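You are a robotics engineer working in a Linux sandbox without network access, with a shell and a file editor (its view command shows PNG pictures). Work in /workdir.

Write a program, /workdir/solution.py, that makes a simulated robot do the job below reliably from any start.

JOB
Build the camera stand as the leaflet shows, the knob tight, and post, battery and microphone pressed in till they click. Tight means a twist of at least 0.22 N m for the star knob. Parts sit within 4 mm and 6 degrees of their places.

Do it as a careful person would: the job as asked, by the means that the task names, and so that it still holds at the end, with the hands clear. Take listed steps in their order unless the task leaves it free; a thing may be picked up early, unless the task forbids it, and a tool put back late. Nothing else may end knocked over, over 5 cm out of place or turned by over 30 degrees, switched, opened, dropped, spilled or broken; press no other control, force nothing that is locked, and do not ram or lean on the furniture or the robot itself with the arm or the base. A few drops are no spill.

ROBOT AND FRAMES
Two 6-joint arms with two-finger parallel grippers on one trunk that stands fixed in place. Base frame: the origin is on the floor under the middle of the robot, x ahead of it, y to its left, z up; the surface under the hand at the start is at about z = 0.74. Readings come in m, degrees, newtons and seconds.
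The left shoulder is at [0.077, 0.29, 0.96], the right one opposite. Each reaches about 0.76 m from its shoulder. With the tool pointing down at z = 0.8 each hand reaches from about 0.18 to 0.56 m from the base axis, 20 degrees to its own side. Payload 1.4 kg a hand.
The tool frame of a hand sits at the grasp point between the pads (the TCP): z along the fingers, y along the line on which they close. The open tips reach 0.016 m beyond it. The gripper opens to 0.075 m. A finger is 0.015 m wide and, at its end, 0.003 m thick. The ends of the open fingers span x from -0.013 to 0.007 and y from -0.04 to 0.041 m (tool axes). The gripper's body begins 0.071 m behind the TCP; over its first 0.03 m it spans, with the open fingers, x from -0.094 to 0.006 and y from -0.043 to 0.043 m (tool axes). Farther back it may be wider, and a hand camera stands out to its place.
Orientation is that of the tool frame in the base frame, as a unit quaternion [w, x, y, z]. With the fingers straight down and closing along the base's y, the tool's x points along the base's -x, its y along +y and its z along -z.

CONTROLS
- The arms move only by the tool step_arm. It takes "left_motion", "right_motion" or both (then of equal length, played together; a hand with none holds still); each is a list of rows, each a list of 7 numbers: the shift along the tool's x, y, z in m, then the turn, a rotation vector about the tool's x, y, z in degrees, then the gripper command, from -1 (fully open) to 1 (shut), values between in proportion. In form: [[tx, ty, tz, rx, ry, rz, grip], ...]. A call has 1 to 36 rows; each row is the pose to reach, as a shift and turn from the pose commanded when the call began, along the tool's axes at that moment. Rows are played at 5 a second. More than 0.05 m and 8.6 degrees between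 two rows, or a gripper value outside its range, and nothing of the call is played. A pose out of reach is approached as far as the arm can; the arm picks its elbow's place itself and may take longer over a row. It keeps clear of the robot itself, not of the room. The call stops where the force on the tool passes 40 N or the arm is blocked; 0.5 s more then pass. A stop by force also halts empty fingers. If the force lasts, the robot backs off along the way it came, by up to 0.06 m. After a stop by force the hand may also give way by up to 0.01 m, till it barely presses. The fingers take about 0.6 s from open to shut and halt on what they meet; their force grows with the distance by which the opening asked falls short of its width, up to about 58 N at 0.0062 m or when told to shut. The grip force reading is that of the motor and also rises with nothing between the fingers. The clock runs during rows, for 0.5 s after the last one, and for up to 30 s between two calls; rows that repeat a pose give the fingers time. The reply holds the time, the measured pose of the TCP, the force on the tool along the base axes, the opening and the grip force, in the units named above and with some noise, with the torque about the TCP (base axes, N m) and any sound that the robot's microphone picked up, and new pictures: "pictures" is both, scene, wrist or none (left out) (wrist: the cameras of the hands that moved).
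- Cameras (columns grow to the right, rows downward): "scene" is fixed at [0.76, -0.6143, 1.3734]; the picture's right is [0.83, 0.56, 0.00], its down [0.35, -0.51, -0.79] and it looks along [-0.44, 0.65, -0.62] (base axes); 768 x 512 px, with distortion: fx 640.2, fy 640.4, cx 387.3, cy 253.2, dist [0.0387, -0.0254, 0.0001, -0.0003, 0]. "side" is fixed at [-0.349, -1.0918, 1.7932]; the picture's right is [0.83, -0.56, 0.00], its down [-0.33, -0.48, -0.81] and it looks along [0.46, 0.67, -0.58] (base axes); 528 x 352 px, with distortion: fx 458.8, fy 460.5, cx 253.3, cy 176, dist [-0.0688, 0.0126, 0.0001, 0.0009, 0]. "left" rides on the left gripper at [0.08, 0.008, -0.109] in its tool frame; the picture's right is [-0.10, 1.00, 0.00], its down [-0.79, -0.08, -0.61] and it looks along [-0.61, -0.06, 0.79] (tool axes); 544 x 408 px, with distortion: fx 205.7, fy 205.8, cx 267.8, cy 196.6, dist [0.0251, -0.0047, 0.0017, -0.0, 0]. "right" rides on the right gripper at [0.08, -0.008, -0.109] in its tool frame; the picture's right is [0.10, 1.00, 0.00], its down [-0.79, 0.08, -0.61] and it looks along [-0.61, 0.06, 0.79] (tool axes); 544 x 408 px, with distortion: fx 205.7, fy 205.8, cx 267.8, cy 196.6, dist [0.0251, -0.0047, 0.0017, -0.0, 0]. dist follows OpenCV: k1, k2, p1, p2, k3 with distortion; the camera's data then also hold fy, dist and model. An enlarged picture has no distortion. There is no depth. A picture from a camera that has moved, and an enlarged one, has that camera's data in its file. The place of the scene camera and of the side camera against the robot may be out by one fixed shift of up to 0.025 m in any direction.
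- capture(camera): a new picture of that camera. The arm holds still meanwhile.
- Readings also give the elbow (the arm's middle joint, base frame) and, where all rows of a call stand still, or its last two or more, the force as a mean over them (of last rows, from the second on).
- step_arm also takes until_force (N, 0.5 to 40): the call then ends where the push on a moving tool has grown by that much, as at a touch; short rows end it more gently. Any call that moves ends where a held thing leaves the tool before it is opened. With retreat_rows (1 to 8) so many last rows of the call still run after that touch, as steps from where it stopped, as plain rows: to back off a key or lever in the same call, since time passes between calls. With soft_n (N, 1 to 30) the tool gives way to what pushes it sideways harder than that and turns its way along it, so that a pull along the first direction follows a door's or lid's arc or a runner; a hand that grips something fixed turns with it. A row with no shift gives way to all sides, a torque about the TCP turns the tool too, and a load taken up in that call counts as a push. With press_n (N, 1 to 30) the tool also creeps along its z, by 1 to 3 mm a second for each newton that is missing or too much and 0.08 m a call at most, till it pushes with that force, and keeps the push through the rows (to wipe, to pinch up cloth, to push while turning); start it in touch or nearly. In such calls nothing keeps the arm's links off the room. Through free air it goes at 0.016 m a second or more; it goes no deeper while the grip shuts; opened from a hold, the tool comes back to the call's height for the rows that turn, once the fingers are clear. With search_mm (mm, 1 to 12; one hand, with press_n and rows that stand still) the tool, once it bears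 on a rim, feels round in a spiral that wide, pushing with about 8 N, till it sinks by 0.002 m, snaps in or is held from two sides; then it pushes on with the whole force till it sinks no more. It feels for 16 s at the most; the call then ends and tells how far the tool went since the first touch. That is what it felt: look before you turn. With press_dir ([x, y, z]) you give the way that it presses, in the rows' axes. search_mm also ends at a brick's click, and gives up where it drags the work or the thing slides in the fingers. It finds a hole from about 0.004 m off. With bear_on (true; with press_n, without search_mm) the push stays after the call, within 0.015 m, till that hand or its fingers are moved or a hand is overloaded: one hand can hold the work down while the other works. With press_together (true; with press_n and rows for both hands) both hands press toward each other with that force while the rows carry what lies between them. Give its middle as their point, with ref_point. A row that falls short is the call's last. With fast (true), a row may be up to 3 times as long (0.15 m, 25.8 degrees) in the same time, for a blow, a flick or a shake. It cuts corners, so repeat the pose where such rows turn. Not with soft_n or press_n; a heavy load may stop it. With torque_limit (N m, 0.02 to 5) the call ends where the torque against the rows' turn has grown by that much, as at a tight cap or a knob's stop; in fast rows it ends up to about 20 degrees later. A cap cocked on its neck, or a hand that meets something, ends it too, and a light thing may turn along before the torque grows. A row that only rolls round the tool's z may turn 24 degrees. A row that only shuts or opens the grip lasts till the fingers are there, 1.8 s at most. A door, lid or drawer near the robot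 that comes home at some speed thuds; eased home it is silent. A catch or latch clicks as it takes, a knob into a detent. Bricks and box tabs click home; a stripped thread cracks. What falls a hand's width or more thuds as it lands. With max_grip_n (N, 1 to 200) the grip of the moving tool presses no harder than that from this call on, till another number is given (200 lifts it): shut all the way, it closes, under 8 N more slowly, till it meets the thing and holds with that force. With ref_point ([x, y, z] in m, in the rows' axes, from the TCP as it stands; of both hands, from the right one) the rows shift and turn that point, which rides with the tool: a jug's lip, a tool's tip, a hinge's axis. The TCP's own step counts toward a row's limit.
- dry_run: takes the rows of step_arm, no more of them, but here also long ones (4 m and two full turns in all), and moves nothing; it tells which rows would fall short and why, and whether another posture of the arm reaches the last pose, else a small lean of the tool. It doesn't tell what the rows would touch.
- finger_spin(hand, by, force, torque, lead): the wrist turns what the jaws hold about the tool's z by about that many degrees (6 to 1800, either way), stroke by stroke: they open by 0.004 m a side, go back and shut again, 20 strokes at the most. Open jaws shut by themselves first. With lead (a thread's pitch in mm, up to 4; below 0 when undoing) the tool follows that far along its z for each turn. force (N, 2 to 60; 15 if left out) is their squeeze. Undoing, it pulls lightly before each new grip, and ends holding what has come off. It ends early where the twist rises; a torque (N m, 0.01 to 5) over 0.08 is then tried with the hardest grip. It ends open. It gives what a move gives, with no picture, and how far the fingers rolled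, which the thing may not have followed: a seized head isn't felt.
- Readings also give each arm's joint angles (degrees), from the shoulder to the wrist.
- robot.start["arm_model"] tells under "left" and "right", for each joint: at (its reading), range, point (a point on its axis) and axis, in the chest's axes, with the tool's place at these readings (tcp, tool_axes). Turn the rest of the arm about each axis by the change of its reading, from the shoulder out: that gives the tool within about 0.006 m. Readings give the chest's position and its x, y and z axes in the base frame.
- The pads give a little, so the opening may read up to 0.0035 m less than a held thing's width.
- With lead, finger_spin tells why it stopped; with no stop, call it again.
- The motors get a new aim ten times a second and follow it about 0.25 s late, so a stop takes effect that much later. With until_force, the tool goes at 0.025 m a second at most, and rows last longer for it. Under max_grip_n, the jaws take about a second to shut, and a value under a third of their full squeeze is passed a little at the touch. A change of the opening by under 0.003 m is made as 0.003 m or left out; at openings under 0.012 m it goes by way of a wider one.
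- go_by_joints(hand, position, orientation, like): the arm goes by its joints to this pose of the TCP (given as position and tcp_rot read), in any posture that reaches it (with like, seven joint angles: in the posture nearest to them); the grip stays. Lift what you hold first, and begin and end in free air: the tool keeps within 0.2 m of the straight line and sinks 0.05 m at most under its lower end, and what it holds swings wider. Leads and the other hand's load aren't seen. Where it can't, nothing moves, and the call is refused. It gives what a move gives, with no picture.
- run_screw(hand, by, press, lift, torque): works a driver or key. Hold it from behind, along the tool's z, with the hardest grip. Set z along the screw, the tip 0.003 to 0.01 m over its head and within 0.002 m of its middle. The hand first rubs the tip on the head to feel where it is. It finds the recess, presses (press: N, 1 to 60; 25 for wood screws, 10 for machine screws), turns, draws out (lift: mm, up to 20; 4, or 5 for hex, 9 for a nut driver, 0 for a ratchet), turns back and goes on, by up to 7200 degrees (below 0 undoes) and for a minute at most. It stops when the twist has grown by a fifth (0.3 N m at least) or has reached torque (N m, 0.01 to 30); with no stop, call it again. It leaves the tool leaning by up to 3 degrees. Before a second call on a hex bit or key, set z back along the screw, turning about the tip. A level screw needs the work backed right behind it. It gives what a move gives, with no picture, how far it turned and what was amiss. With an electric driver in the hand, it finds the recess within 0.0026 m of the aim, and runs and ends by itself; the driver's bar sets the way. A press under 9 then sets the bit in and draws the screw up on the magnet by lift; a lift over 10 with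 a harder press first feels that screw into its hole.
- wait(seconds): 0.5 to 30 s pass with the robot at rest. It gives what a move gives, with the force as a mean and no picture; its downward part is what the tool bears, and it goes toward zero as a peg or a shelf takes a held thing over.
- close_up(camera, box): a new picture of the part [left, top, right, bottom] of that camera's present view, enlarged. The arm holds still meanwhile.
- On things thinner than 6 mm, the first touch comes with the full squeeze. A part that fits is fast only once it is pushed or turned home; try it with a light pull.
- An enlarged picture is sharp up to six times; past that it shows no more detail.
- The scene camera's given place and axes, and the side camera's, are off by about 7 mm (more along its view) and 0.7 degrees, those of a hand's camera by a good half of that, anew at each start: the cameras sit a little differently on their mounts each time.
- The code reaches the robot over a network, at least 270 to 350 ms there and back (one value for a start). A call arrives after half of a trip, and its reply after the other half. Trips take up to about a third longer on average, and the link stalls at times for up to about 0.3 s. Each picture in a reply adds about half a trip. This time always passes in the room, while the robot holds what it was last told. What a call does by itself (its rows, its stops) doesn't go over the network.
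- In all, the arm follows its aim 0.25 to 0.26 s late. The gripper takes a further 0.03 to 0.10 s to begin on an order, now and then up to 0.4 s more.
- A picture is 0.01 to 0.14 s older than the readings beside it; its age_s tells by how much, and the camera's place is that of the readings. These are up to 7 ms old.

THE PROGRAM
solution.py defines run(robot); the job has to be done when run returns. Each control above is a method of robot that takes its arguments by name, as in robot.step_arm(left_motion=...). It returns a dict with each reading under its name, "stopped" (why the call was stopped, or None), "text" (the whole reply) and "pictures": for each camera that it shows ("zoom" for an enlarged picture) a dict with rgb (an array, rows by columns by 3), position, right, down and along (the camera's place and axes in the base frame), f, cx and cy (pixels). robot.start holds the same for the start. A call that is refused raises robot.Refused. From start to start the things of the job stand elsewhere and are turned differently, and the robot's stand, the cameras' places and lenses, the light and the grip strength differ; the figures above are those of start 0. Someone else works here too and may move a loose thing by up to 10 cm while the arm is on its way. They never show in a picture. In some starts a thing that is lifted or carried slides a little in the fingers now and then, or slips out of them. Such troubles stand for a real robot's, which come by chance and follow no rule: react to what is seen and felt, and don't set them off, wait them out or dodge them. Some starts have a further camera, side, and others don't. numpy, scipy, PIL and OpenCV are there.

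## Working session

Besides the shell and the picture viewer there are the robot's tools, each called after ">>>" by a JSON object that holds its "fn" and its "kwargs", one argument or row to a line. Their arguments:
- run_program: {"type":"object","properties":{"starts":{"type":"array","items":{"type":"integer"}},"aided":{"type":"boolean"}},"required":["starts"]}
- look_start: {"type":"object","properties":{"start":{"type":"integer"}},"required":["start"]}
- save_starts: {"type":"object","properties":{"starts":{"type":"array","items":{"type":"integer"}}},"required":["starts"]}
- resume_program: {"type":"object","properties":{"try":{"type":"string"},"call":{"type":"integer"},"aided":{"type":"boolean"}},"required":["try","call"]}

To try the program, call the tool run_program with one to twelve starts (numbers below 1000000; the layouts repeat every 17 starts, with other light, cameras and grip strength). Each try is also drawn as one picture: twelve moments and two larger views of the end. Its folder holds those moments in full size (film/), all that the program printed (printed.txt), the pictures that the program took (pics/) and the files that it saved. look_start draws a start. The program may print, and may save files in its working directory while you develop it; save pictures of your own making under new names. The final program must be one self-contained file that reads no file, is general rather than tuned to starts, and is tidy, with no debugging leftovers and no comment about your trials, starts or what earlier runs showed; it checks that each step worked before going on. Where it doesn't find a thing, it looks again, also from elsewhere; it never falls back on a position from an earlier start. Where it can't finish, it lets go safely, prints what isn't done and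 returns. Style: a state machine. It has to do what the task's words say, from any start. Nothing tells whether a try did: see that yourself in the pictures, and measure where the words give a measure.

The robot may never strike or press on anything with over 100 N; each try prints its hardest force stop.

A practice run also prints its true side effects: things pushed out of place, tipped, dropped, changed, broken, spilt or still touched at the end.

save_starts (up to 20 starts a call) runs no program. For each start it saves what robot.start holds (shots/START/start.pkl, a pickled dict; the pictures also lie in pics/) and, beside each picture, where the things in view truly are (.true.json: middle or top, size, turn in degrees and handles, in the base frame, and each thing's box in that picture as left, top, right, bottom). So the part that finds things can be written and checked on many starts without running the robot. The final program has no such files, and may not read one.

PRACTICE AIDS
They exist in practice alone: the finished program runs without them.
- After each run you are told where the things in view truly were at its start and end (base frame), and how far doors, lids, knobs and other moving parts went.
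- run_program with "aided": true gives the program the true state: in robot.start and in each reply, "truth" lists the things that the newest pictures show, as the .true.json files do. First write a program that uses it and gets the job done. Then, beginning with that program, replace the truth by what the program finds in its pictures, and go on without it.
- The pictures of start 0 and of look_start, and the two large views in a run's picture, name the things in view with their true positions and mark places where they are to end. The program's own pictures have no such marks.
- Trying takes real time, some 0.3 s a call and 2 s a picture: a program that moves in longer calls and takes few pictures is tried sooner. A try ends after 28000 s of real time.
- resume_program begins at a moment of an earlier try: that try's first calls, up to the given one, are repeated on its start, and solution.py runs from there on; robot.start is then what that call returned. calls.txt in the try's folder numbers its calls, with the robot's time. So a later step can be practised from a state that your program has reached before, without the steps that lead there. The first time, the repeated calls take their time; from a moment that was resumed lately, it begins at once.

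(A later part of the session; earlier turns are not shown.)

>>> {"fn": "run_program", "kwargs": {
  "starts": [0,1,5,6]
}}

```text
start 0: the program ran to its end; ended at 1334 s after 807 calls; force stops 0; side effects: rig battery is still touched; picture: runs/011_start0/film.png
truly, at the start (base frame, m): stand plate middle [0.41, -0.084, 0.76], turned -85.0 degrees; ring lamp middle [0.597, -0.044, 0.75], turned -113.0 degrees; square spacer middle [0.385, 0.208, 0.754], turned 133.0 degrees; camera arm middle [0.279, 0.049, 0.75], turned 87.0 degrees; video camera middle [0.366, -0.29, 0.78], turned 11.0 degrees; square post middle [0.539, 0.217, 0.838], turned -59.0 degrees; star knob middle [0.438, 0.076, 0.753], turned -103.0 degrees; camera battery middle [0.591, -0.193, 0.75], turned 155.0 degrees; microphone middle [0.255, 0.173, 0.75], turned -16.0 degrees; post block middle [0.511, 0.2, 0.757], turned -59.0 degrees; swap box lid flap middle [0.44, -0.398, 0.741], turned to 0.0 degrees (shut 90.0, open 0.0); swap box left lid wing middle [0.324, -0.501, 0.741], turned to 0.0 degrees (shut 90.0, open 0.0)
truly, at the end (base frame, m): stand plate middle [0.41, -0.084, 0.76], turned -85.0 degrees; ring lamp middle [0.41, -0.079, 0.86], turned -85.0 degrees; square spacer middle [0.404, -0.01, 0.886], turned 95.0 degrees; camera arm middle [0.41, -0.073, 0.908], turned -85.0 degrees; video camera middle [0.414, -0.12, 0.918], turned -85.0 degrees; square post middle [0.404, -0.01, 0.842], turned -85.0 degrees; star knob middle [0.404, -0.01, 0.94], turned -130.0 degrees; camera battery middle [0.414, -0.122, 0.976], turned 95.0 degrees; microphone middle [0.255, 0.173, 0.75], turned -16.0 degrees; post block middle [0.511, 0.2, 0.757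], turned -59.0 degrees; swap box lid flap middle [0.44, -0.398, 0.741], turned to 0.0 degrees (shut 90.0, open 0.0); stand leaflet middle [0.797, -0.002, 0.873], turned -91.0 degrees
truly, parts that move: swap box lid flap turns from 90 (shut) to 0 (open) degrees: 0 at the start, 0 to 0 on the way, 0 at the end; swap box left lid wing turns from 90 (shut) to 0 (open) degrees: 0 at the start, 0 to 0 on the way, 0 at the end; swap box lid turns from 90 (shut) to 0 (open) degrees: 0 at the start, 0 to 0 on the way, 0 at the end; swap box right lid wing turns from 90 (shut) to 0 (open) degrees: 0 at the start, 0 to 0 on the way, 0 at the end; swap box left back ear turns from 90 (shut) to 0 (open) degrees: 0 at the start, 0 to 0 on the way, 0 at the end; swap box back wall turns from 90 (shut) to 0 (open) degrees: -0 at the start, -0 to -0 on the way, -0 at the end; swap box right back ear turns from 90 (shut) to 0 (open) degrees: 0 at the start, 0 to 0 on the way, 0 at the end
Not done: battery, microphone

start 1: the program ran to its end; ended at 1106 s after 620 calls; force stops 0; side effects: rig battery is still touched; picture: runs/011_start1/film.png
truly, at the start (base frame, m): stand plate middle [0.439, 0.068, 0.76], turned -89.0 degrees; ring lamp middle [0.581, 0.158, 0.75], turned 93.0 degrees; square spacer middle [0.287, 0.274, 0.754], turned 108.0 degrees; camera arm middle [0.291, 0.051, 0.75], turned 82.0 degrees; video camera middle [0.587, -0.118, 0.78], turned -48.0 degrees; square post middle [0.581, 0.353, 0.838], turned -86.0 degrees; star knob middle [0.392, 0.23, 0.753], turned -75.0 degrees; camera battery middle [0.374, -0.082, 0.75], turned 89.0 degrees; microphone middle [0.388, 0.329, 0.75], turned 81.0 degrees; swap box left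 lid wing middle [0.324, -0.351, 0.741], turned to 0.0 degrees (shut 90.0, open 0.0); swap box left back ear middle [0.314, -0.466, 0.741], turned to 0.0 degrees (shut 90.0, open 0.0); swap box lid middle [0.44, -0.354, 0.741], turned to 0.0 degrees (shut 90.0, open 0.0); swap box back wall middle [0.44, -0.465, 0.741], turned to -0.0 degrees (shut 90.0, open 0.0); post block middle [0.548, 0.351, 0.757], turned -86.0 degrees; swap box lid flap middle [0.44, -0.248, 0.741], turned to 0.0 degrees (shut 90.0, open 0.0); swap box left side middle [0.314, -0.582, 0.741], turned to 0.0 degrees (shut 90.0, open 0.0)
truly, at the end (base frame, m): stand plate middle [0.439, 0.068, 0.76], turned -89.0 degrees; ring lamp middle [0.439, 0.073, 0.86], turned -89.0 degrees; square spacer middle [0.438, 0.143, 0.886], turned -179.0 degrees; camera arm middle [0.438, 0.079, 0.907], turned -89.0 degrees; video camera middle [0.439, 0.032, 0.917], turned -90.0 degrees; square post middle [0.438, 0.143, 0.842], turned -89.0 degrees; star knob middle [0.438, 0.143, 0.939], turned -54.0 degrees; camera battery middle [0.432, 0.032, 0.968], turned 89.0 degrees; microphone middle [0.388, 0.329, 0.75], turned 81.0 degrees; swap box left lid wing middle [0.324, -0.351, 0.741], turned to 0.0 degrees (shut 90.0, open 0.0); swap box lid flap middle [0.44, -0.248, 0.741], turned to 0.0 degrees (shut 90.0, open 0.0); swap box lid middle [0.44, -0.354, 0.741], turned to 0.0 degrees (shut 90.0, open 0.0); swap box left back ear middle [0.314, -0.466, 0.741], turned to 0.0 degrees (shut 90.0, open 0.0); stand leaflet middle [0.749, 0.159, 0.873], turned -89.0 degrees; swap box back wall middle [0.44, -0.465, 0.741], turned to -0.0 degrees (shut 90.0, open 0.0); swap box right lid wing middle [0.556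, -0.351, 0.741], turned to 0.0 degrees (shut 90.0, open 0.0)
truly, parts that move: swap box left lid wing turns from 90 (shut) to 0 (open) degrees: 0 at the start, 0 to 0 on the way, 0 at the end; swap box left back ear turns from 90 (shut) to 0 (open) degrees: 0 at the start, 0 to 0 on the way, 0 at the end; swap box lid turns from 90 (shut) to 0 (open) degrees: 0 at the start, 0 to 0 on the way, 0 at the end; swap box back wall turns from 90 (shut) to 0 (open) degrees: -0 at the start, -0 to -0 on the way, -0 at the end; swap box lid flap turns from 90 (shut) to 0 (open) degrees: 0 at the start, 0 to 0 on the way, 0 at the end; swap box left side turns from 90 (shut) to 0 (open) degrees: 0 at the start, 0 to 0 on the way, 0 at the end; swap box right lid wing turns from 90 (shut) to 0 (open) degrees: 0 at the start, 0 to 0 on the way, 0 at the end; swap box right back ear turns from 90 (shut) to 0 (open) degrees: 0 at the start, 0 to 0 on the way, 0 at the end
Not done: battery, microphone

start 5: the program ran to its end; ended at 1407 s after 827 calls; force stops 0; side effects: rig camera is still touched; rig battery is still touched; picture: runs/011_start5/film.png
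truly, at the start (base frame, m): stand plate middle [0.482, 0.038, 0.76], turned -95.0 degrees; ring lamp middle [0.636, 0.009, 0.75], turned -95.0 degrees; square spacer middle [0.678, 0.173, 0.754], turned 165.0 degrees; camera arm middle [0.334, 0.051, 0.75], turned 110.0 degrees; video camera middle [0.558, -0.199, 0.78], turned 152.0 degrees; square post middle [0.592, 0.191, 0.838], turned -88.0 degrees; star knob middle [0.426, 0.184, 0.753], turned 169.0 degrees; camera battery middle [0.437, -0.156, 0.75], turned 126.0 degrees; microphone middle [0.548, 0.235, 0.75], turned 72.0 degrees; post block middle [0.56, 0.19, 0.757], turned -88.0 degrees; swap box lid flap middle [0.49, -0.298, 0.741], turned to 0.0 degrees (shut 90.0, open 0.0); swap box left lid wing middle [0.374, -0.401, 0.741], turned to 0.0 degrees (shut 90.0, open 0.0); swap box lid middle [0.49, -0.404, 0.741], turned to 0.0 degrees (shut 90.0, open 0.0)
truly, at the end (base frame, m): stand plate middle [0.482, 0.038, 0.76], turned -95.0 degrees; ring lamp middle [0.482, 0.043, 0.86], turned -96.0 degrees; square spacer middle [0.49, 0.112, 0.886], turned 174.0 degrees; camera arm middle [0.483, 0.049, 0.907], turned -96.0 degrees; video camera middle [0.477, 0.003, 0.917], turned -96.0 degrees; square post middle [0.489, 0.112, 0.842], turned -96.0 degrees; star knob middle [0.489, 0.112, 0.937], turned 165.0 degrees; camera battery middle [0.476, 0.002, 0.966], turned 84.0 degrees; microphone middle [0.548, 0.235, 0.75], turned 72.0 degrees; post block middle [0.559, 0.19, 0.757], turned -88.0 degrees; swap box lid flap middle [0.49, -0.298, 0.741], turned to 0.0 degrees (shut 90.0, open 0.0); stand leaflet middle [0.846, -0.038, 0.873], turned -85.0 degrees
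truly, parts that move: swap box lid flap turns from 90 (shut) to 0 (open) degrees: 0 at the start, 0 to 0 on the way, 0 at the end; swap box left lid wing turns from 90 (shut) to 0 (open) degrees: 0 at the start, 0 to 0 on the way, 0 at the end; swap box lid turns from 90 (shut) to 0 (open) degrees: 0 at the start, 0 to 0 on the way, 0 at the end; swap box left back ear turns from 90 (shut) to 0 (open) degrees: 0 at the start, 0 to 0 on the way, 0 at the end; swap box back wall turns from 90 (shut) to 0 (open) degrees: -0 at the start, -0 to -0 on the way, -0 at the end; swap box right lid wing turns from 90 (shut) to 0 (open) degrees: 0 at the start, 0 to 0 on the way, 0 at the end; swap box right back ear turns from 90 (shut) to 0 (open) degrees: 0 at the start, 0 to 0 on the way, 0 at the end
Not done: battery, microphone

start 6: the program ran to its end; ended at 1651 s after 916 calls; force stops 0; side effects: rig battery is still touched; picture: runs/011_start6/film.png
truly, at the start (base frame, m): stand plate middle [0.386, 0.012, 0.76], turned -85.0 degrees; ring lamp middle [0.548, 0.002, 0.75], turned -83.0 degrees; square spacer middle [0.249, 0.205, 0.754], turned -58.0 degrees; camera arm middle [0.247, -0.092, 0.75], turned -80.0 degrees; video camera middle [0.408, -0.192, 0.78], turned -119.0 degrees; square post middle [0.53, 0.218, 0.838], turned -91.0 degrees; star knob middle [0.58, 0.32, 0.753], turned 129.0 degrees; camera battery middle [0.515, -0.151, 0.75], turned -57.0 degrees; microphone middle [0.501, 0.161, 0.75], turned 50.0 degrees; post block middle [0.497, 0.218, 0.757], turned -91.0 degrees; swap box lid flap middle [0.39, -0.348, 0.741], turned to 0.0 degrees (shut 90.0, open 0.0); swap box left lid wing middle [0.274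, -0.451, 0.741], turned to 0.0 degrees (shut 90.0, open 0.0)
truly, at the end (base frame, m): stand plate middle [0.386, 0.012, 0.76], turned -85.0 degrees; ring lamp middle [0.386, 0.017, 0.862], turned -85.0 degrees; square spacer middle [0.38, 0.086, 0.886], turned -85.0 degrees; camera arm middle [0.385, 0.023, 0.91], turned -85.0 degrees; video camera middle [0.389, -0.023, 0.922], turned -87.0 degrees; square post middle [0.38, 0.086, 0.842], turned -85.0 degrees; star knob middle [0.38, 0.086, 0.933], turned -42.0 degrees; camera battery middle [0.388, -0.024, 0.977], turned -87.0 degrees; microphone middle [0.501, 0.161, 0.75], turned 50.0 degrees; post block middle [0.497, 0.219, 0.757], turned -91.0 degrees; stand leaflet middle [0.758, -0.061, 0.873], turned -89.0 degrees; swap box lid flap middle [0.39, -0.348, 0.741], turned to 0.0 degrees (shut 90.0, open 0.0)
truly, parts that move: swap box lid flap turns from 90 (shut) to 0 (open) degrees: 0 at the start, 0 to 0 on the way, 0 at the end; swap box left lid wing turns from 90 (shut) to 0 (open) degrees: 0 at the start, 0 to 0 on the way, 0 at the end; swap box lid turns from 90 (shut) to 0 (open) degrees: 0 at the start, 0 to 0 on the way, 0 at the end; swap box right lid wing turns from 90 (shut) to 0 (open) degrees: 0 at the start, 0 to 0 on the way, 0 at the end; swap box left back ear turns from 90 (shut) to 0 (open) degrees: 0 at the start, 0 to 0 on the way, 0 at the end; swap box back wall turns from 90 (shut) to 0 (open) degrees: -0 at the start, -0 to -0 on the way, -0 at the end; swap box right back ear turns from 90 (shut) to 0 (open) degrees: 0 at the start, 0 to 0 on the way, 0 at the end
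Not done: battery, microphone
```

```bash
cd /workdir; cat > dev/lg.sh <<'EOF'
#!/bin/bash
# lg.sh RUN from to [extra-exclude] : condensed log between sim times
awk -v a=$2 -v b=$3 '$1>=a && $1<=b' /workdir/runs/$1/log.txt | grep -v "${4:-^[0-9]*   fit\| mv .*w[0-9.]*$}" | grep -v 'guesses\|^[0-9]* mark\| belief \|route .* 1.0 60 [0-9]\|  carry True' | cut -c1-${W:-170}
EOF
chmod +x dev/lg.sh; for s in 0 1 5 6; do echo "--- $s"; grep 'seated\|MISHAP\|cpu\|stroke\|shifted' runs/011_start$s/log.txt | cut -c1-130 | awk '/shifted/{n[$3" "$4]++;next}{print}END{for(k in n)printf "%s:%d; ",k,n[k];print ""}' | head -24; done
```

```text
--- 0
97 seated post [0.07 0.39 0.38] [ 0.14 -0.05 -0.86]
168 seated lamp [0.81 0.01 2.27] [0.43 2.13 0.16]
178 !! MISHAP the spacer is not where it was
238 seated spacer [-0.93 -0.4   0.57] [ 0.33  0.5  -0.35]
306 seated arm [1.26 1.21 2.39] [ 0.33  1.72 -0.11]
409 !! MISHAP the knob does not go in
485 !! MISHAP the knob does not go in
514 seated knob [-2.   -0.55  7.  ] [0.37 1.63 2.4 ]
514 stroke right 17 21.999999999999996
656 seated camera [ 0.08 -0.99  0.22] [-0.2   0.1  -0.01]
728 !! MISHAP the battery did not click
798 !! MISHAP the battery does not go in
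841 !! MISHAP the battery did not click
892 !! MISHAP the battery does not go in
964 !! MISHAP the battery does not go in
1032 !! MISHAP the battery does not go in
1107 !! MISHAP the battery does not go in
1187 !! MISHAP the battery did not click
1255 !! MISHAP the battery does not go in
1334 !! MISHAP the battery does not go in
1334 cpu 146 real 2428 rss 632
camera camera:3; arm plate:1; block block:2; arm arm:1; camera plate:4; battery battery:30; 
--- 1
103 seated post [-0.35  0.06  1.77] [-0.08  0.14  0.17]
220 seated lamp [-0.1   0.13 -0.87] [ 0.44  2.01 -0.61]
298 seated spacer [-0.54  0.04 -1.24] [0.54 2.06 0.04]
370 seated arm [ 0.47 -0.24 -0.44] [ 0.24  1.97 -0.37]
431 seated knob [-0.24 -0.28  5.57] [-0.25  0.36 -0.3 ]
431 stroke left 17 11.999999999999988
583 seated camera [-0.27  0.7   0.91] [0.53 0.15 0.08]
656 !! MISHAP stopped in row 5 (left hand): the arm was blocked (hand on something outside); the commanded pose is now the measure
714 !! MISHAP stopped in row 5 (left hand): the arm was blocked (hand on something outside); the commanded pose is now the measure
756 !! MISHAP stopped in row 5 (left hand): the arm was blocked (hand on something outside); the commanded pose is now the measure
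802 !! MISHAP stopped in row 4 (left hand): the arm was blocked (hand on something outside); the commanded pose is now the measure
850 !! MISHAP stopped in row 5 (left hand): the arm was blocked (hand on something outside); the commanded pose is now the measure
892 !! MISHAP the battery is not where it was
974 !! MISHAP stopped in row 5 (left hand): the arm was blocked (hand on something outside); the commanded pose is now the measure
1026 !! MISHAP stopped in row 5 (left hand): the arm was blocked (hand on something outside); the commanded pose is now the measur
1066 !! MISHAP stopped in row 6 (left hand): the arm was blocked (hand on something outside); the commanded pose is now the measur
1106 !! MISHAP stopped in row 6 (left hand): the arm was blocked; the commanded pose is now the measured one
1106 cpu 110 real 1902 rss 573
camera plate:6; knob knob:1; battery battery:12; 
--- 5
144 seated post [0.08 0.06 1.13] [-0.13 -0.05 -1.12]
271 !! MISHAP the lamp does not go in
358 seated lamp [-0.01 -0.26  1.24] [-0.95  1.76 -0.08]
409 seated spacer [-0.15  1.73  0.74] [-3.9   1.35 -0.27]
471 seated arm [-0.19 -0.32 -0.38] [ 0.36  2.11 -0.2 ]
533 seated knob [ 0.97 -0.3   6.75] [0.15 0.63 0.04]
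533 stroke left 15 21.999999999999996
709 !! MISHAP the hand does not get to the camera
773 seated camera [-0.19  0.06  2.46] [0.38 0.82 0.21]
880 !! MISHAP the battery does not go in
959 !! MISHAP the battery does not go in
1033 !! MISHAP the battery does not go in
1094 !! MISHAP stopped in row 6 (right hand): the arm was blocked (hand on something outside); the commanded pose is now the measu
1129 !! MISHAP the battery does not go in
1189 !! MISHAP stopped in row 6 (right hand): the arm was blocked (hand on something outside); the commanded pose is now the measu
1215 !! MISHAP the battery does not go in
1295 !! MISHAP stopped in row 6 (right hand): the arm was blocked (hand on something outside); the commanded pose is now the measu
1337 !! MISHAP stopped in row 6 (right hand): the arm was blocked (hand on something outside); the commanded pose is now the measu
1407 !! MISHAP stopped in row 6 (right hand): the arm was blocked (hand on something outside); the commanded pose is now the measu
1407 cpu 145 real 2429 rss 1319
spacer plate:1; camera camera:1; arm plate:3; lamp lamp:6; arm arm:1; post plate:1; battery battery:6; 
--- 6
151 seated post [-0.17 -0.21  0.9 ] [-0.29  0.05 -0.51]
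210 seated lamp [-0.61  0.26  0.14] [ 0.41  1.82 -0.37]
272 seated spacer [-0.   -0.06  0.74] [ 0.08  1.52 -0.31]
345 seated arm [-0.05 -0.2  -0.91] [-0.22  2.07 -0.17]
417 seated knob [ 0.07 -0.06  6.06] [0.28 0.67 0.37]
417 stroke left 17 11.999999999999988
744 !! MISHAP out of reach
801 seated camera [ 0.58 -0.01  1.85] [ 0.5  -0.21 -0.14]
926 !! MISHAP the battery does not go in
1006 !! MISHAP the battery does not go in
1092 !! MISHAP the battery does not go in
1169 !! MISHAP the battery does not go in
1260 !! MISHAP the battery does not go in
1324 !! MISHAP the battery does not go in
1406 !! MISHAP the battery does not go in
1484 !! MISHAP the battery does not go in
1568 !! MISHAP the battery does not go in
1651 !! MISHAP the battery does not go in
1651 cpu 183 real 2852 rss 1328
camera camera:1; arm plate:1; block block:2; arm arm:3; camera plate:7; knob knob:2; battery battery:8; 
```

```bash
cd /workdir; grep ' knob [0-9]* \[\|turned\|stopped' runs/011_start6/log.txt | cut -c1-230 | head -70 | awk 'NR<12 || NR>40'
```

```text
429 knob 0 [ 0.31 -0.15  6.2 ] plate [381.78  14.53] -85.22380774755152 off [ 0.2   0.27 -2.17]
440 turned 159.27685797018222 [0.03, 0.27, 0.07] [-0.33  0.7   4.8 ]
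449 knob 1 [ 0.47 -0.18  5.78] plate [381.71  14.44] -85.22724369777941 off [-2.42 -0.02 -0.77]
460 turned 160.3047625772705 [-0.09, 0.0, 0.02] [-2.66  1.47  3.34]
470 knob 2 [ 0.51 -0.19  5.19] plate [381.73  14.41] -85.22832011463294 off [-1.07 -0.2  -0.34]
480 turned 159.68358347565197 [-0.24, -0.22, 0.02] [-3.08  2.03  2.52]
490 knob 3 [ 0.56 -0.21  4.77] plate [381.74  14.34] -85.23223140708512 off [-1.76  0.52 -1.15]
501 turned 159.83605765341608 [-0.16, -0.08, 0.05] [-1.85  1.93  3.4 ]
511 knob 4 [ 0.58 -0.21  4.25] plate [381.76  14.3 ] -85.23389497761382 off [-0.75 -0.47  0.09]
522 turned 159.594639883721 [0.14, -0.02, 0.08] [-0.88  0.55  4.68]
532 knob 5 [ 0.6  -0.23  3.56] plate [381.78  14.29] -85.23327967310469 off [-1.    0.67 -0.15]
```

```bash
cd /workdir; for s in 6 0 1 5; do echo "-- $s"; grep ' knob [0-9]* \[\|turned\|stopped.*torque\|stopped.*twist' runs/011_start$s/log.txt | sed 's/\(\.[0-9]\)[0-9]\{5,\}/\1/g; s/lead.*w[0-9.]* //' | cut -c1-200 | tail -$((s==6?12:7)); done
```

```text
-- 6
626 turned 159.9 [-0.23, -0.22, 0.07] [-3.06  2.51  1.97]
636 knob 10 [ 0.65 -0.28  0.86] plate [381.85  14.23] -85.2 off [-0.08  0.46 -1.15]
648 turned 159.7 [0.09, -0.03, 0.04] [-0.88  0.14  4.86]
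658 knob 11 [ 0.66 -0.28  0.27] plate [381.85  14.23] -85.2 off [-0.64 -0.82  0.03]
668 turned 159.6 [0.06, 0.44, 0.09] [0.39 0.44 4.11]
679 knob 12 [ 0.67 -0.27 -0.3 ] plate [381.87  14.23] -85.2 off [ 0.19  0.39 -0.64]
689 turned 159.3 [-0.04, 0.16, 0.09] [-0.21  0.76  4.55]
699 knob 13 [ 0.68 -0.27 -0.82] plate [381.9   14.21] -85.2 off [-0.16 -0.66  0.73]
711 turned 159.8 [-0.13, -0.09, 0.04] [-0.57  0.05  3.45]
721 knob 14 [ 0.68 -0.29 -1.43] plate [381.92  14.2 ] -85.2 off [-0.41 -0.35  0.64]
728     mv l 23 [373.5  86.  944. ] the measured one
728 turned 61.6 [0.01, 0.08, -0.35] [-0.4 -0.2 -0.2]
-- 0
530 knob 0 [-0.99 -0.11  7.62] plate [407.56 -85.1 ] -85.0 off [-1.29  0.62 -1.89]
542 turned 159.4 [-0.06, 0.04, 0.04] [-1.06 -1.63  3.55]
552 knob 1 [-0.91 -0.18  7.16] plate [407.55 -85.12] -85.0 off [-0.13 -0.37 -0.12]
564 turned 159.7 [-0.03, 0.0, 0.09] [-1.94 -2.47  2.46]
574 knob 2 [-0.87 -0.17  6.56] plate [407.55 -85.14] -85.0 off [-0.25  0.17 -0.35]
580     mv r 23 [401.7 -15.6 951.1] the measured one
580 turned 29.7 [0.12, 0.17, -0.1] [-3.5 -2.3 -1. ]
-- 1
463 knob 1 [-0.19 -0.31  4.96] plate [433.99  71.55] -89.3 off [-0.86  0.12 -0.21]
474 turned 159.8 [-0.06, -0.87, 0.02] [-6.33  1.52  1.48]
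484 knob 2 [-0.17 -0.26  4.52] plate [433.99  71.55] -89.3 off [-0.23  0.94  1.3 ]
495 turned 159.9 [0.17, -0.24, 0.01] [-2.46  0.03  2.45]
505 knob 3 [-0.14 -0.26  3.97] plate [434.    71.55] -89.3 off [-1.11  0.66  0.99]
514     mv l 23 [433.8 149.9 949.6] the measured one
514 turned 145.0 [-0.02, -0.78, -0.04] [-1.5 -0.1 -0.1]
-- 5
634 knob 5 [ 0.62 -0.37  4.06] plate [477.58  38.34] -95.7 off [ 0.05 -0.83  0.19]
643 turned 140.1 [-0.03, 0.07, 0.08] [-3.4   0.47  2.43]
651 knob 6 [ 0.61 -0.39  3.67] plate [477.57  38.35] -95.7 off [ 0.93  0.13 -0.84]
662 turned 139.6 [-0.03, -0.03, 0.05] [-0.6   0.3   3.38]
670 knob 7 [ 0.61 -0.29  3.13] plate [477.56  38.38] -95.7 off [0.84 0.59 0.79]
682     mv l 25 [485.5 115.3 946. ] the measured one
682 turned 140.6 [-0.08, -0.57, 0.02] [ 2.2 -1.   1.9]
```

```bash
cd /workdir; W=200 dev/lg.sh 011_start0 690 842 '^[0-9]*   fit' | grep -v ' mv .* [456] \[' | head -64
```

```text
692     mv r 7 [ 406.6 -125.7  981.4] lead [ 0.25 -0.88  0.68 -1.05  0.69  0.62] F [ 0.5  0.2 -0.3] w41.2
692 misplaced [ 0.68 -1.43 10.69] [-0.3   0.03  0.13] sigma [0.09 0.08 0.09]
692 settled [ 0.68 -1.43 10.69] [-0.3   0.03  0.13]
698     mv r 8 [ 407.9 -125.   981.6] lead [ 0.25 -0.77  0.55 -0.81  0.57  0.6 ] F [2.1 0.8 0.3] w41.2
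698 settled [ 0.01  0.08 11.47] [0.15 0.07 0.05]
698 == insert battery call 422
701     mv r 9 [ 407.6 -124.5  974.7] lead [ 0.25 -0.49  1.14 -1.4   0.52  0.33] F [0.9 0.2 2.8] w41.2
701 sunk [-0.23 -0.08  4.56] [0.94 0.24 2.85]
706     mv r 24 [ 407.3 -124.5  974.7] lead [ 0.06  0.26  0.01 -0.19  0.21  0.83] F [-2.2 -1.5 -0.7] w41.2
706 wiggled [-0.21 -0.04  4.57] [-2.2 -1.5 -0.7]
706 misplaced [-0.24  0.3   4.64] [ 1.17 -0.02  0.31] sigma [0.1  0.11 0.11]
706 == press battery call 427
711 push 7 [ 0.24 -0.17  3.67] [ 0.81 -0.2   0.07] [0.95 0.56 7.52]
713 push 12 [ 0.35 -1.11  2.68] [ 0.55 -0.32  0.11] [ 0.84 -0.21 11.23]
715 push 16 [ 0.65 -2.68  1.43] [ 0.08 -0.4   0.13] [ 0.53 -0.46 15.35]
717 push 20 [ 0.9  -3.58  0.34] [-0.19 -0.46  0.15] [-0.16  0.12 19.17]
719 push 24 [ 1.5  -5.4  -4.01] [-1.03 -0.71  0.15] [-0.35 -0.12 21.24]
721 push 28 [ 1.8  -5.81 -6.46] [-1.32 -0.84  0.14] [ 0.15 -0.56 26.27]
723 push 32 [ 1.87 -6.08 -7.25] [-1.37 -0.84  0.14] [ 1.06 -0.08 31.46]
725 push 36 [ 1.81 -6.43 -7.89] [-1.4  -0.78  0.17] [-0.53 -0.24 34.25]
728     mv r 10 [ 406.8 -124.4  973.6] lead [0.1  1.27 1.57 0.72 0.11 0.27] F [-2.8 -1.1  3.6] w41.2
728 !! MISHAP the battery did not click
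728 == recover battery call 436
731 == carry battery call 438
731 plan battery 0 False ('right', 0.94, np.float64(0.042), [-0.0, 4.0, 19.0], 'skew', 0, 'tilt', 24, None)
734 == align battery call 442
734 misplaced [-0.13 -0.07 13.64] [-0.2  -0.25 -0.1 ] sigma [0.09 0.09 0.1 ]
740     mv r 8 [ 409.2 -126.5  982.9] lead [ 0.29 -0.92  0.85 -1.01  0.51  0.55] F [1.5 0.4 0.4] w41.2
740   shifted battery battery
740 misplaced [ 1.48  2.52 11.64] [ 6.75  0.   -0.37] sigma [0.15 0.18 0.2 ]
740 settled [ 1.48  2.52 11.64] [ 6.75  0.   -0.37]
744     mv r 7 [ 407.7 -125.6  985.4] lead [-0.15  0.01 -0.28  0.23 -0.16 -0.01] F [-1.3  0.  -0.8] w41.2
746     mv r 7 [ 408.6 -125.2  982.2] lead [ 0.34 -0.96  0.71 -0.66  0.46  0.64] F [2.  0.8 0.3] w41.2
746 settled [ 0.2   0.99 11.11] [ 0.21 -0.01  0.01]
750     mv r 8 [ 407.1 -124.8  982.7] lead [ 0.22 -0.86  0.71 -0.75  0.32  0.6 ] F [ 1.  -0.   0.1] w41.2
750 settled [-0.35 -0.57 11.64] [ 0.05 -0.08  0.06]
754     mv r 7 [ 407.5 -125.3  981.5] lead [ 0.21 -0.84  0.52 -0.6   0.28  0.47] F [2.1 0.9 0.2] w41.2
754 settled [ 0.23 -0.24 10.44] [ 0.   -0.08 -0.14]
754 == insert battery call 454
757     mv r 9 [ 408.6 -124.6  975.1] lead [ 0.24 -0.56  0.98 -0.76  0.19  0.4 ] F [2.2 0.4 2.7] w41.2
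757 sunk [-0.22  1.17  4.04] [2.2  0.36 2.74]
762     mv r 24 [ 408.5 -124.5  975.1] lead [ 0.03 -0.19  0.43 -0.19 -0.2   0.6 ] F [-1.1 -1.3 -1.1] w41.2
762 wiggled [-0.26  1.28  4.07] [-1.1 -1.3 -1.1]
762   shifted battery battery
762   shifted camera plate
762 misplaced [-0.17 -0.26  5.57] [-2.9  -0.02  0.33] sigma [0.1  0.11 0.12]
766     mv r 7 [ 408.8 -124.   985.4] lead [ 0.27 -0.92  0.49 -0.63  0.62  0.51] F [ 0.6  0.2 -0.6] w41.2
766 == align battery call 459
766   shifted battery battery
766   shifted battery battery
766 misplaced [ 0.35  0.84 10.35] [-4.91 -0.21  0.2 ] sigma [0.21 0.57 0.36]
766 == carry battery call 463
766   shifted battery battery
766   shifted battery battery
766 plan battery 0 False ('right', 0.63, np.float64(0.042), [-0.0, 2.0, 21.0], 'skew', 0, 'tilt', 21, None)
774 == align battery call 467
774   shifted battery battery
774   shifted camera plate
774 misplaced [-1.62 -2.28 15.03] [-4.43 -0.35  0.01] sigma [0.23 0.14 0.15]
780     mv r 8 [ 408.6 -126.6  983. ] lead [ 0.25 -0.74  0.48 -0.77  0.46  0.35] F [1.9 0.8 0.4] w41.2
780 misplaced [ 2.23  0.58 12.24] [ 0.13  0.27 -0.47] sigma [0.09 0.09 0.09]
780 settled [ 2.23  0.58 12.24] [ 0.13  0.27 -0.47]
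786     mv r 8 [ 408.8 -124.7  981.6] lead [ 0.14 -1.05  0.84 -0.91  0.29  0.46] F [2.8 1.  0.7] w41.2
786 settled [ 0.42  0.54 11.16] [-0.01 -0.24  0.15]
```

```bash
cd /workdir; grep -B3 'blocked' runs/011_start1/log.txt | grep ' mv ' | cut -c1-150 | head -12;  grep -B3 'blocked' runs/011_start5/log.txt | grep ' mv ' | cut -c1-150 | head -6; echo; for s in 0 1 5 6; do grep -B1 'snap' runs/011_start$s/log.txt | cut -c1-150; done; grep -h 'mv.*measured one' runs/011_start[016]/log.txt | grep -v blocked | sed 's/.*F \[/F [/' | cut -c1-330 | head -4
```

```text
654     mv l 6 [424.7  35.6 962.1] lead [ 0.19  9.6   6.64  6.4  -4.08  0.04] F [-0.  -0.8 31. ] w41.1
656     mv l 6 [429.   34.2 974. ] lead [ 0.05 12.15  8.    7.78 -5.17  0.2 ] F [ 0.4 -0.6  5.4] w41.1 stopped in row 5 (left hand): the arm was block
713     mv l 6 [422.6  35.9 962.1] lead [-0.27  8.89  5.97  8.5  -5.03  0.25] F [ 1.1 -1.8 32.4] w41.1
714     mv l 6 [427.1  33.9 974.1] lead [-0.15 11.25  7.57 10.64 -6.3   0.6 ] F [ 1.2 -0.8  5.8] w41.1 stopped in row 5 (left hand): the arm was block
754     mv l 6 [425.9  33.9 962.1] lead [-0.21  9.05  4.74  5.58 -2.81  0.36] F [ 0.4 -0.8 31. ] w41.1
756     mv l 6 [429.4  32.  973.3] lead [-0.33 11.7   6.03  6.71 -4.01  0.34] F [-1.4  0.3  5.1] w41.1 stopped in row 5 (left hand): the arm was block
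800     mv l 6 [424.   35.6 962.6] lead [-0.14  8.95  5.98  7.6  -4.56  0.55] F [ 0.1 -0.6 30.8] w41.1
802     mv l 6 [427.9  33.7 974.3] lead [-0.21 11.18  7.78  9.36 -6.09  0.69] F [0.  1.2 5.4] w41.1 stopped in row 4 (left hand): the arm was blocked 
848     mv l 6 [423.4  33.9 962.5] lead [ 0.1   9.32  5.08  6.33 -3.35  0.41] F [ 0.5 -0.7 32.2] w41.1
850     mv l 6 [427.4  32.6 974.1] lead [ 0.33 11.68  6.68  7.79 -4.23  0.67] F [-0.3 -0.8  4.7] w41.1 stopped in row 5 (left hand): the arm was block
973     mv l 6 [424.1  33.5 962.4] lead [-0.04  8.82  5.99  7.51 -4.58  0.15] F [-0.3 -0.4 30.7] w41.1
974     mv l 6 [428.4  32.1 974.3] lead [-0.2  11.5   7.14  9.81 -6.14  0.18] F [-2.6  1.   3.6] w41.1 stopped in row 5 (left hand): the arm was block
1092     mv r 6 [459.8  -1.2 961. ] lead [ 0.33  8.49  7.22 12.1  -4.12 -0.13] F [ 0.1 -0.4 24.5] w40.9
1094     mv r 6 [465.8  -0.4 974.6] lead [ 0.42 11.51  8.87 14.17 -6.03 -0.22] F [-0.9 -0.1 30. ] w40.9 stopped in row 6 (right hand): the arm was blo
1187     mv r 6 [457.6  -0.1 959.4] lead [-0.12  8.7   4.41 13.63 -3.64 -0.29] F [ 2.6  1.8 26.5] w40.9
1189     mv r 6 [464.2  -0.3 972.9] lead [ 0.09 11.41  6.55 15.86 -5.9  -0.48] F [ 2.2  1.7 35.4] w41.3 stopped in row 6 (right hand): the arm was blo
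1293     mv r 6 [458.1  -0.5 959.5] lead [-0.16  8.38  4.72 12.91 -3.18  0.03] F [ 1.5  1.1 26.5] w40.9
1295     mv r 6 [464.2  -0.4 973.3] lead [-0.07 11.61  5.99 15.58 -5.34 -0.05] F [ 3.3  2.4 32. ] w40.9 stopped in row 6 (right hand): the arm was blo

88 push 16 [-0.94 -0.89 -0.82] [ 0.7  -0.22  0.09] [ 0.02  0.65 13.4 ]
90     mv l 6 [394.4  -8.3 877.4] lead [0.16 5.54 3.52 1.43 0.95 0.07] F [ 1.1 -1.  17. ] w15.5 heard: snap
93 push 16 [-2.35 -2.07 -0.64] [-0.24  0.57  0.08] [-0.81  0.13 12.11]
95     mv l 6 [426.6 146.6 875.9] lead [-0.03  4.6   3.56  4.74 -0.56 -0.19] F [-0.3 -0.6 16.3] w15.6 heard: snap
135 push 16 [-1.46 -2.93 -1.  ] [-0.45  0.25 -0.2 ] [ 0.96 -1.26 13.09]
137     mv l 6 [475.9 112.8 874.5] lead [-0.11  5.17  3.85  5.72 -0.24 -0.33] F [ 1.3 -0.8 16.6] w15.5 heard: snap
141 push 16 [-0.8  -0.36  1.2 ] [-0.16  0.33 -0.02] [ 1.22 -0.66 14.06]
143     mv l 6 [372.1  83.9 876.8] lead [-0.06  4.59  2.73 -0.31  0.35  0.07] F [ 1.4 -0.8 16.9] w15.6 heard: snap
F [-3.5 -2.3 -1. ] w38.0 stopped in row 7 (right hand): the torque grew by the amount asked; the commanded pose is now the measured one
F [-1.5 -0.1 -0.1] w38.2 stopped in row 23 (left hand): the torque grew by the amount asked; the commanded pose is now the measured one
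F [-0.4 -0.2 -0.2] w38.0 stopped in row 12 (left hand): the torque grew by the amount asked; the commanded pose is now the measured one
```

```bash
cd /workdir; W=150 dev/lg.sh 011_start0 340 514 | grep -v '== \|settled' | head -44; echo; W=150 dev/lg.sh 011_start5 170 358 | grep -v '== \|settled' | head -50
```

```text
344 misplaced [ 0.02  0.27 16.92] [0.11 0.11 0.06] sigma [0.32 0.26 0.22]
348 sunk [ 0.5  -0.48 11.61] [ 2.6  -1.98  3.65]
354 wiggled [ 0.07  0.41 11.71] [ 2.6 -2.   3.2]
354 misplaced [ 0.9  -0.37 11.73] [ 0.94 -0.63  0.03] sigma [0.36 0.28 0.25]
358 misplaced [-0.21 -1.91 19.38] [ 0.07  0.03 -0.27] sigma [0.36 0.29 0.25]
364 misplaced [-1.92  1.45 16.3 ] [0.07 0.02 0.32] sigma [0.38 0.3  0.27]
380 sunk [-0.05 -0.48 11.75] [ 3.58 -2.83  5.39]
386 wiggled [ 0.41 -1.01 11.56] [-5.6  4.1 -1.6]
386 misplaced [ 0.95 -0.71 11.61] [ 0.91 -0.4   0.73] sigma [0.43 0.33 0.3 ]
389 misplaced [-1.25 -3.18 17.19] [-0.37  0.86 -0.07] sigma [0.43 0.33 0.31]
395 misplaced [ 0.18  0.94 16.79] [ 0.15 -0.27  0.61] sigma [0.43 0.34 0.3 ]
400 sunk [ 0.34 -0.16 11.17] [ 3.24 -1.97  3.8 ]
405 wiggled [ 1.17  0.07 11.37] [ 0.9 -0.7  1.9]
405 misplaced [ 1.07 -0.04 11.53] [ 0.62 -0.1   0.52] sigma [0.44 0.33 0.31]
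409 !! MISHAP the knob does not go in
412 plan knob 0 False ('left', 0.24, np.float64(0.0385), [-2.0, 3.0, 21.0], 'skew', 0, 'tilt', 16, None)
416 misplaced [-0.65 -0.42 20.68] [-0.11  0.2   0.  ] sigma [0.29 0.25 0.2 ]
423 misplaced [-2.38  2.68 16.33] [ 0.17 -0.14  0.2 ] sigma [0.33 0.27 0.23]
432 sunk [-0.52  0.07 12.17] [ 2.24 -1.57  3.93]
437 wiggled [-0.11  0.05 12.41] [ 2.4 -2.1  3.4]
437 misplaced [ 0.02 -0.04 11.35] [ 0.85 -0.67  0.71] sigma [0.41 0.32 0.28]
441 misplaced [ 0.56 -0.95 20.18] [ 0.01 -0.16 -0.17] sigma [0.41 0.32 0.28]
447 misplaced [-0.87  0.83 17.31] [ 0.01 -0.1   0.33] sigma [0.45 0.46 0.35]
452 sunk [ 0.74 -1.71 11.5 ] [ 2.26 -1.46  2.97]
457 wiggled [ 0.87 -1.49 11.44] [ 1.8 -1.8  3.3]
457 misplaced [ 1.26 -1.85 11.43] [ 0.99 -0.38  0.45] sigma [0.43 0.33 0.3 ]
461 misplaced [ 0.58 -2.66 18.14] [-0.    0.26 -0.22] sigma [0.43 0.33 0.3 ]
467 misplaced [-1.1   2.37 15.28] [-0.12  0.14  0.55] sigma [0.43 0.34 0.31]
476 sunk [ 1.4   0.63 11.84] [ 1.44 -0.9   2.36]
481 wiggled [ 1.62  0.88 11.91] [ 1.8 -1.2  2.7]
481 misplaced [ 1.68  1.13 11.6 ] [ 0.71 -0.57  0.57] sigma [0.45 0.35 0.31]
485 !! MISHAP the knob does not go in
488 plan knob 0 False ('left', 0.24, np.float64(0.0385), [-2.0, 3.0, 21.0], 'skew', 0, 'tilt', 17, None)
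492 misplaced [-0.36 -1.38 19.81] [-0.23  0.08 -0.04] sigma [0.31 0.27 0.21]
499 misplaced [-2.14  1.89 16.94] [ 0.21 -0.3   0.31] sigma [0.35 0.29 0.24]
507 sunk [-1.74 -0.78  7.68] [ 2.39 -2.22  1.13]
507 misplaced [-1.9  -1.12  7.07] [ 0.35 -0.13  0.03] sigma [0.43 0.63 0.4 ]
514 seated knob [-2.   -0.55  7.  ] [0.37 1.63 2.4 ]
514 stroke right 17 21.999999999999996

175 misplaced [ 1.39 -3.47 86.98] [ 0.53 -0.28 -0.08] sigma [0.25 0.24 0.2 ]
182 misplaced [ 1.53  2.05 79.78] [-0.26 -0.42 -0.49] sigma [0.19 0.15 0.12]
197 sunk [-0.75  0.1  65.83] [-0.04 -0.71  2.75]
203 wiggled [-1.82  0.01 65.69] [ 1.5 -0.6  1.6]
203   shifted lamp lamp
203 misplaced [-0.87  0.73 66.28] [ 2.54  1.78 -0.21] sigma [0.24 0.26 0.24]
208 misplaced [-1.39 -2.27 89.65] [0.11 0.09 0.47] sigma [0.26 0.18 0.22]
216 misplaced [ 1.96  1.55 82.3 ] [-0.1  -0.19 -0.49] sigma [0.18 0.14 0.12]
236 sunk [-0.71 -0.32 65.03] [-0.08 -1.55  2.5 ]
242 wiggled [-1.13  0.02 64.73] [-1.  -3.9  1.3]
242   shifted lamp lamp
242 misplaced [-0.45  0.7  66.04] [0.42 0.89 0.07] sigma [0.2  0.21 0.2 ]
247 misplaced [ 0.45 -3.44 88.68] [-0.33 -0.26  0.32] sigma [0.21 0.19 0.17]
254 misplaced [ 0.39  0.79 83.12] [-0.19 -0.05 -0.19] sigma [0.18 0.15 0.13]
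260 sunk [-0.29  0.47 65.23] [ 0.68 -0.29  3.15]
266 wiggled [-1.22 -0.49 65.09] [-2.5 -2.7  0.2]
266   shifted lamp lamp
266 misplaced [-0.43  0.36 65.98] [0.92 1.16 0.25] sigma [0.19 0.2  0.19]
271 !! MISHAP the lamp does not go in
274 plan lamp 0 False ('right', 0.81, np.float64(0.018000000000000002), [146.0, 7.0, 16.0], 'skew', 0, 'tilt', 36, None)
278 misplaced [-0.1  -0.36 89.71] [-0.15 -0.1   0.02] sigma [0.2  0.18 0.17]
285 misplaced [-0.73  0.38 84.55] [0.32 0.17 0.22] sigma [0.17 0.14 0.12]
291 sunk [-1.67 -0.28 66.78] [ 0.1  -0.52  3.3 ]
297 wiggled [-2.56  0.05 66.3 ] [-0.4 -1.6  1. ]
297   shifted lamp lamp
297 misplaced [-2.17  0.98 66.91] [0.7  0.85 0.18] sigma [0.19 0.2  0.2 ]
302 misplaced [ 0.58 -2.99 87.61] [-0.35 -0.34  0.08] sigma [0.2  0.19 0.17]
309 misplaced [ 0.08 -0.42 84.75] [-0.16 -0.01 -0.15] sigma [0.17 0.14 0.12]
315 sunk [-1.07 -0.09 65.56] [ 0.59 -0.96  3.12]
321 wiggled [-0.92  0.29 65.24] [-4.5 -5.2  1.3]
321   shifted lamp lamp
321 misplaced [-0.53  0.37 66.14] [ 1.09  0.97 -0.16] sigma [0.19 0.2  0.18]
326 misplaced [ 0.61 -2.4  86.6 ] [-0.5  -0.5   0.27] sigma [0.19 0.19 0.17]
333 misplaced [ 1.12  1.58 83.59] [ 0.01  0.1  -0.42] sigma [0.17 0.14 0.12]
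349 sunk [ 0.15 -0.12 59.23] [0.45 0.04 0.38]
353 home [0.58 0.73 0.8 ] [-0.76 -1.4   2.43]
358 seated lamp [-0.01 -0.26  1.24] [-0.95  1.76 -0.08]
358 plan spacer 0 False ('left', 1.52, np.float64(0.028), [-6.0, 0.0, 25.0], 'skew', 0, 'tilt', 38, None)
```

```bash
cd /workdir; for s in 0 1 5 6; do awk '/== insert/{n=$4} / settled /{p=$0} / sunk /{ if(n!="battery"){sub(/.*settled/,"",p); q=$0; sub(/.*sunk/,"",q); print n, substr(p,1,22), "->", q}} / wiggled /{if(n!="battery")print "     ",$0}' runs/011_start$s/log.txt | grep -v wiggled | head -20; done | cut -c1-110; grep -c . /dev/null; awk '$1>=338 && $1<=356' runs/011_start0/log.txt | grep ' fit ' | cut -c1-140
```

```text
post  [ 1.38  1.63 33.77] [ ->  [ 0.12 -0.07 21.08] [ 2.53 -1.96 -1.51]
lamp  [-0.41  0.28 84.24] [ ->  [-0.42  0.   65.17] [ 1.64 -1.13  4.1 ]
spacer  [ 0.01  0.33 65.34] [ ->  [-0.   -0.4  45.25] [ 2.51 -1.77  2.88]
arm  [-0.08  0.22 34.96] [ ->  [-0.49  0.08 16.47] [ 1.17 -1.11  3.87]
knob  [ 0.02  0.27 16.92] [ ->  [ 0.5  -0.48 11.61] [ 2.6  -1.98  3.65]
knob  [ 0.64  0.26 14.74] [ ->  [-0.05 -0.48 11.75] [ 3.58 -2.83  5.39]
knob  [ 0.18  0.94 16.79] [ ->  [ 0.34 -0.16 11.17] [ 3.24 -1.97  3.8 ]
knob  [ 0.06  1.14 17.78] [ ->  [-0.52  0.07 12.17] [ 2.24 -1.57  3.93]
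knob  [-0.87  0.83 17.31] [ ->  [ 0.74 -1.71 11.5 ] [ 2.26 -1.46  2.97]
knob  [-0.02 -0.25 16.14] [ ->  [ 1.4   0.63 11.84] [ 1.44 -0.9   2.36]
knob  [-0.57  0.16 16.65] [ ->  [-1.74 -0.78  7.68] [ 2.39 -2.22  1.13]
camera  [-0.17 -0.03 40.27] [ ->  [ 0.09 -0.15 10.58] [ 2.39  0.92 -0.79]
camera  [ 0.55  0.22 42.02] [ ->  [-0.58 -0.02  9.46] [ 1.17  0.78 -1.11]
post  [-0.04 -0.55 31.39] [ ->  [ 0.14  0.95 26.3 ] [ 0.79 -0.55  2.58]
lamp  [-0.12  0.58 85.77] [ ->  [ 0.01  0.94 64.53] [ 2.08 -0.37  2.43]
spacer  [ 0.92 -0.2  63.47] [ ->  [ 1.4   0.98 44.49] [ 2.4  -0.59  2.9 ]
arm  [-0.65  1.21 36.3 ] [ ->  [ 0.59  0.03 12.01] [ 0.89 -0.33 -0.28]
knob  [-0.13 -0.24 15.19] [ ->  [0.7  0.03 7.38] [ 1.23 -0.36 -0.08]
camera  [ 0.51 -0.11 38.92] [ ->  [-0.31  0.05 11.38] [ 1.42  1.45 -1.01]
post  [ 0.57  1.6  32.62] [ ->  [ 0.15  0.06 22.59] [ 1.28 -0.5  -0.92]
lamp  [ 0.36 -0.18 83.84] [ ->  [-0.75  0.1  65.83] [-0.04 -0.71  2.75]
lamp  [ 0.35  1.81 83.55] [ ->  [-0.71 -0.32 65.03] [-0.08 -1.55  2.5 ]
lamp  [ 0.39  0.79 83.12] [ ->  [-0.29  0.47 65.23] [ 0.68 -0.29  3.15]
lamp  [-0.73  0.38 84.55] [ ->  [-1.67 -0.28 66.78] [ 0.1  -0.52  3.3 ]
lamp  [ 0.08 -0.42 84.75] [ ->  [-1.07 -0.09 65.56] [ 0.59 -0.96  3.12]
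lamp  [ 0.69 -0.89 83.69] [ ->  [ 0.15 -0.12 59.23] [0.45 0.04 0.38]
spacer  [ 0.55  0.14 63.03] [ ->  [ 0.26 -0.14 40.43] [ 0.11 -0.16  0.97]
arm  [ 0.38 -0.02 37.47] [ ->  [ 0.93  0.29 10.76] [ 4.29 -0.68 -0.07]
knob  [ 0.01  1.08 17.18] [ ->  [ 0.76 -0.21  8.2 ] [ 1.39 -0.35  0.41]
camera  [-0.14  0.09 43.67] [ ->  [-0.16 -1.15 11.91] [ 0.46 -0.04 -1.22]
post  [-0.41  0.07 30.58] [ ->  [-0.05 -0.14 20.74] [ 0.38 -0.29 -0.95]
lamp  [-0.01  0.08 83.46] [ ->  [-0.63  0.12 61.76] [ 0.99 -0.22  0.38]
spacer  [ 0.33  0.12 64.17] [ ->  [ 0.28  0.22 39.74] [ 0.9  -0.38 -0.05]
arm  [ 0.34  0.24 33.41] [ ->  [-0.09  0.04 10.89] [2.99 3.02 0.12]
knob  [-1.34 -0.47 15.83] [ ->  [ 0.15 -0.28  6.66] [-0.74 -0.74  2.57]
camera  [-0.04 -0.06 41.27] [ ->  [ 0.27 -0.56  9.02] [ 1.68  1.46 -0.91]
0
338   fit 99 left plate OK  s0.62 n532 seen0.70 sur0.5 tint1.00 c0.00 [ 0.6 -1.2  0.5] [-0.1 -0.1 -0. ] 
338   fit 100 left knob OK  s0.55 n128 seen0.98 sur0.7 tint0.99 c0.00 [0.  0.1 0.2] [ 0.1 -0.   0.2] 
338   fit 101 scene knob OK  s0.57 n100 seen0.68 sur1.0 tint0.77 c0.00 [-0.1 -0.1 -0. ] [-0.1 -0.3 -0.1] 
338   fit 102 right knob OK  s0.63 n72 seen0.49 sur1.6 tint0.86 c0.00 [0.4 1.5 2.6] [-0.2 -0.6  0. ] 
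344   fit 103 left knob OK  s0.51 n130 seen1.00 sur0.6 tint0.98 c0.00 [0.  0.1 0.1] [ 0.1 -0.  -0. ] 
344   fit 104 scene knob OK  s0.57 n102 seen0.70 sur0.7 tint0.79 c0.00 [ 0.2 -0.2  0.2] [-0.1 -0.2 -0.1] 
344   fit 105 right knob OK  s0.64 n88 seen0.59 sur1.1 tint0.85 c0.00 [-0.2  0.3 -0.2] [-0.2 -0.  -0. ] 
354   fit 106 left knob OK  s0.50 n130 seen1.00 sur0.5 tint0.93 c0.00 [-0.   0.1  0. ] [ 0.1  0.  -0. ] 
354   fit 107 scene knob OK  s0.55 n94 seen0.64 sur1.7 tint0.78 c0.00 [-0.8 -0.7 -0.1] [-0.1  0.  -0.2] 
354   fit 108 right knob OK  s0.65 n89 seen0.60 sur1.2 tint0.86 c0.00 [ 0.1 -0.6  0.1] [-0.3 -0.1 -0.1] 
```

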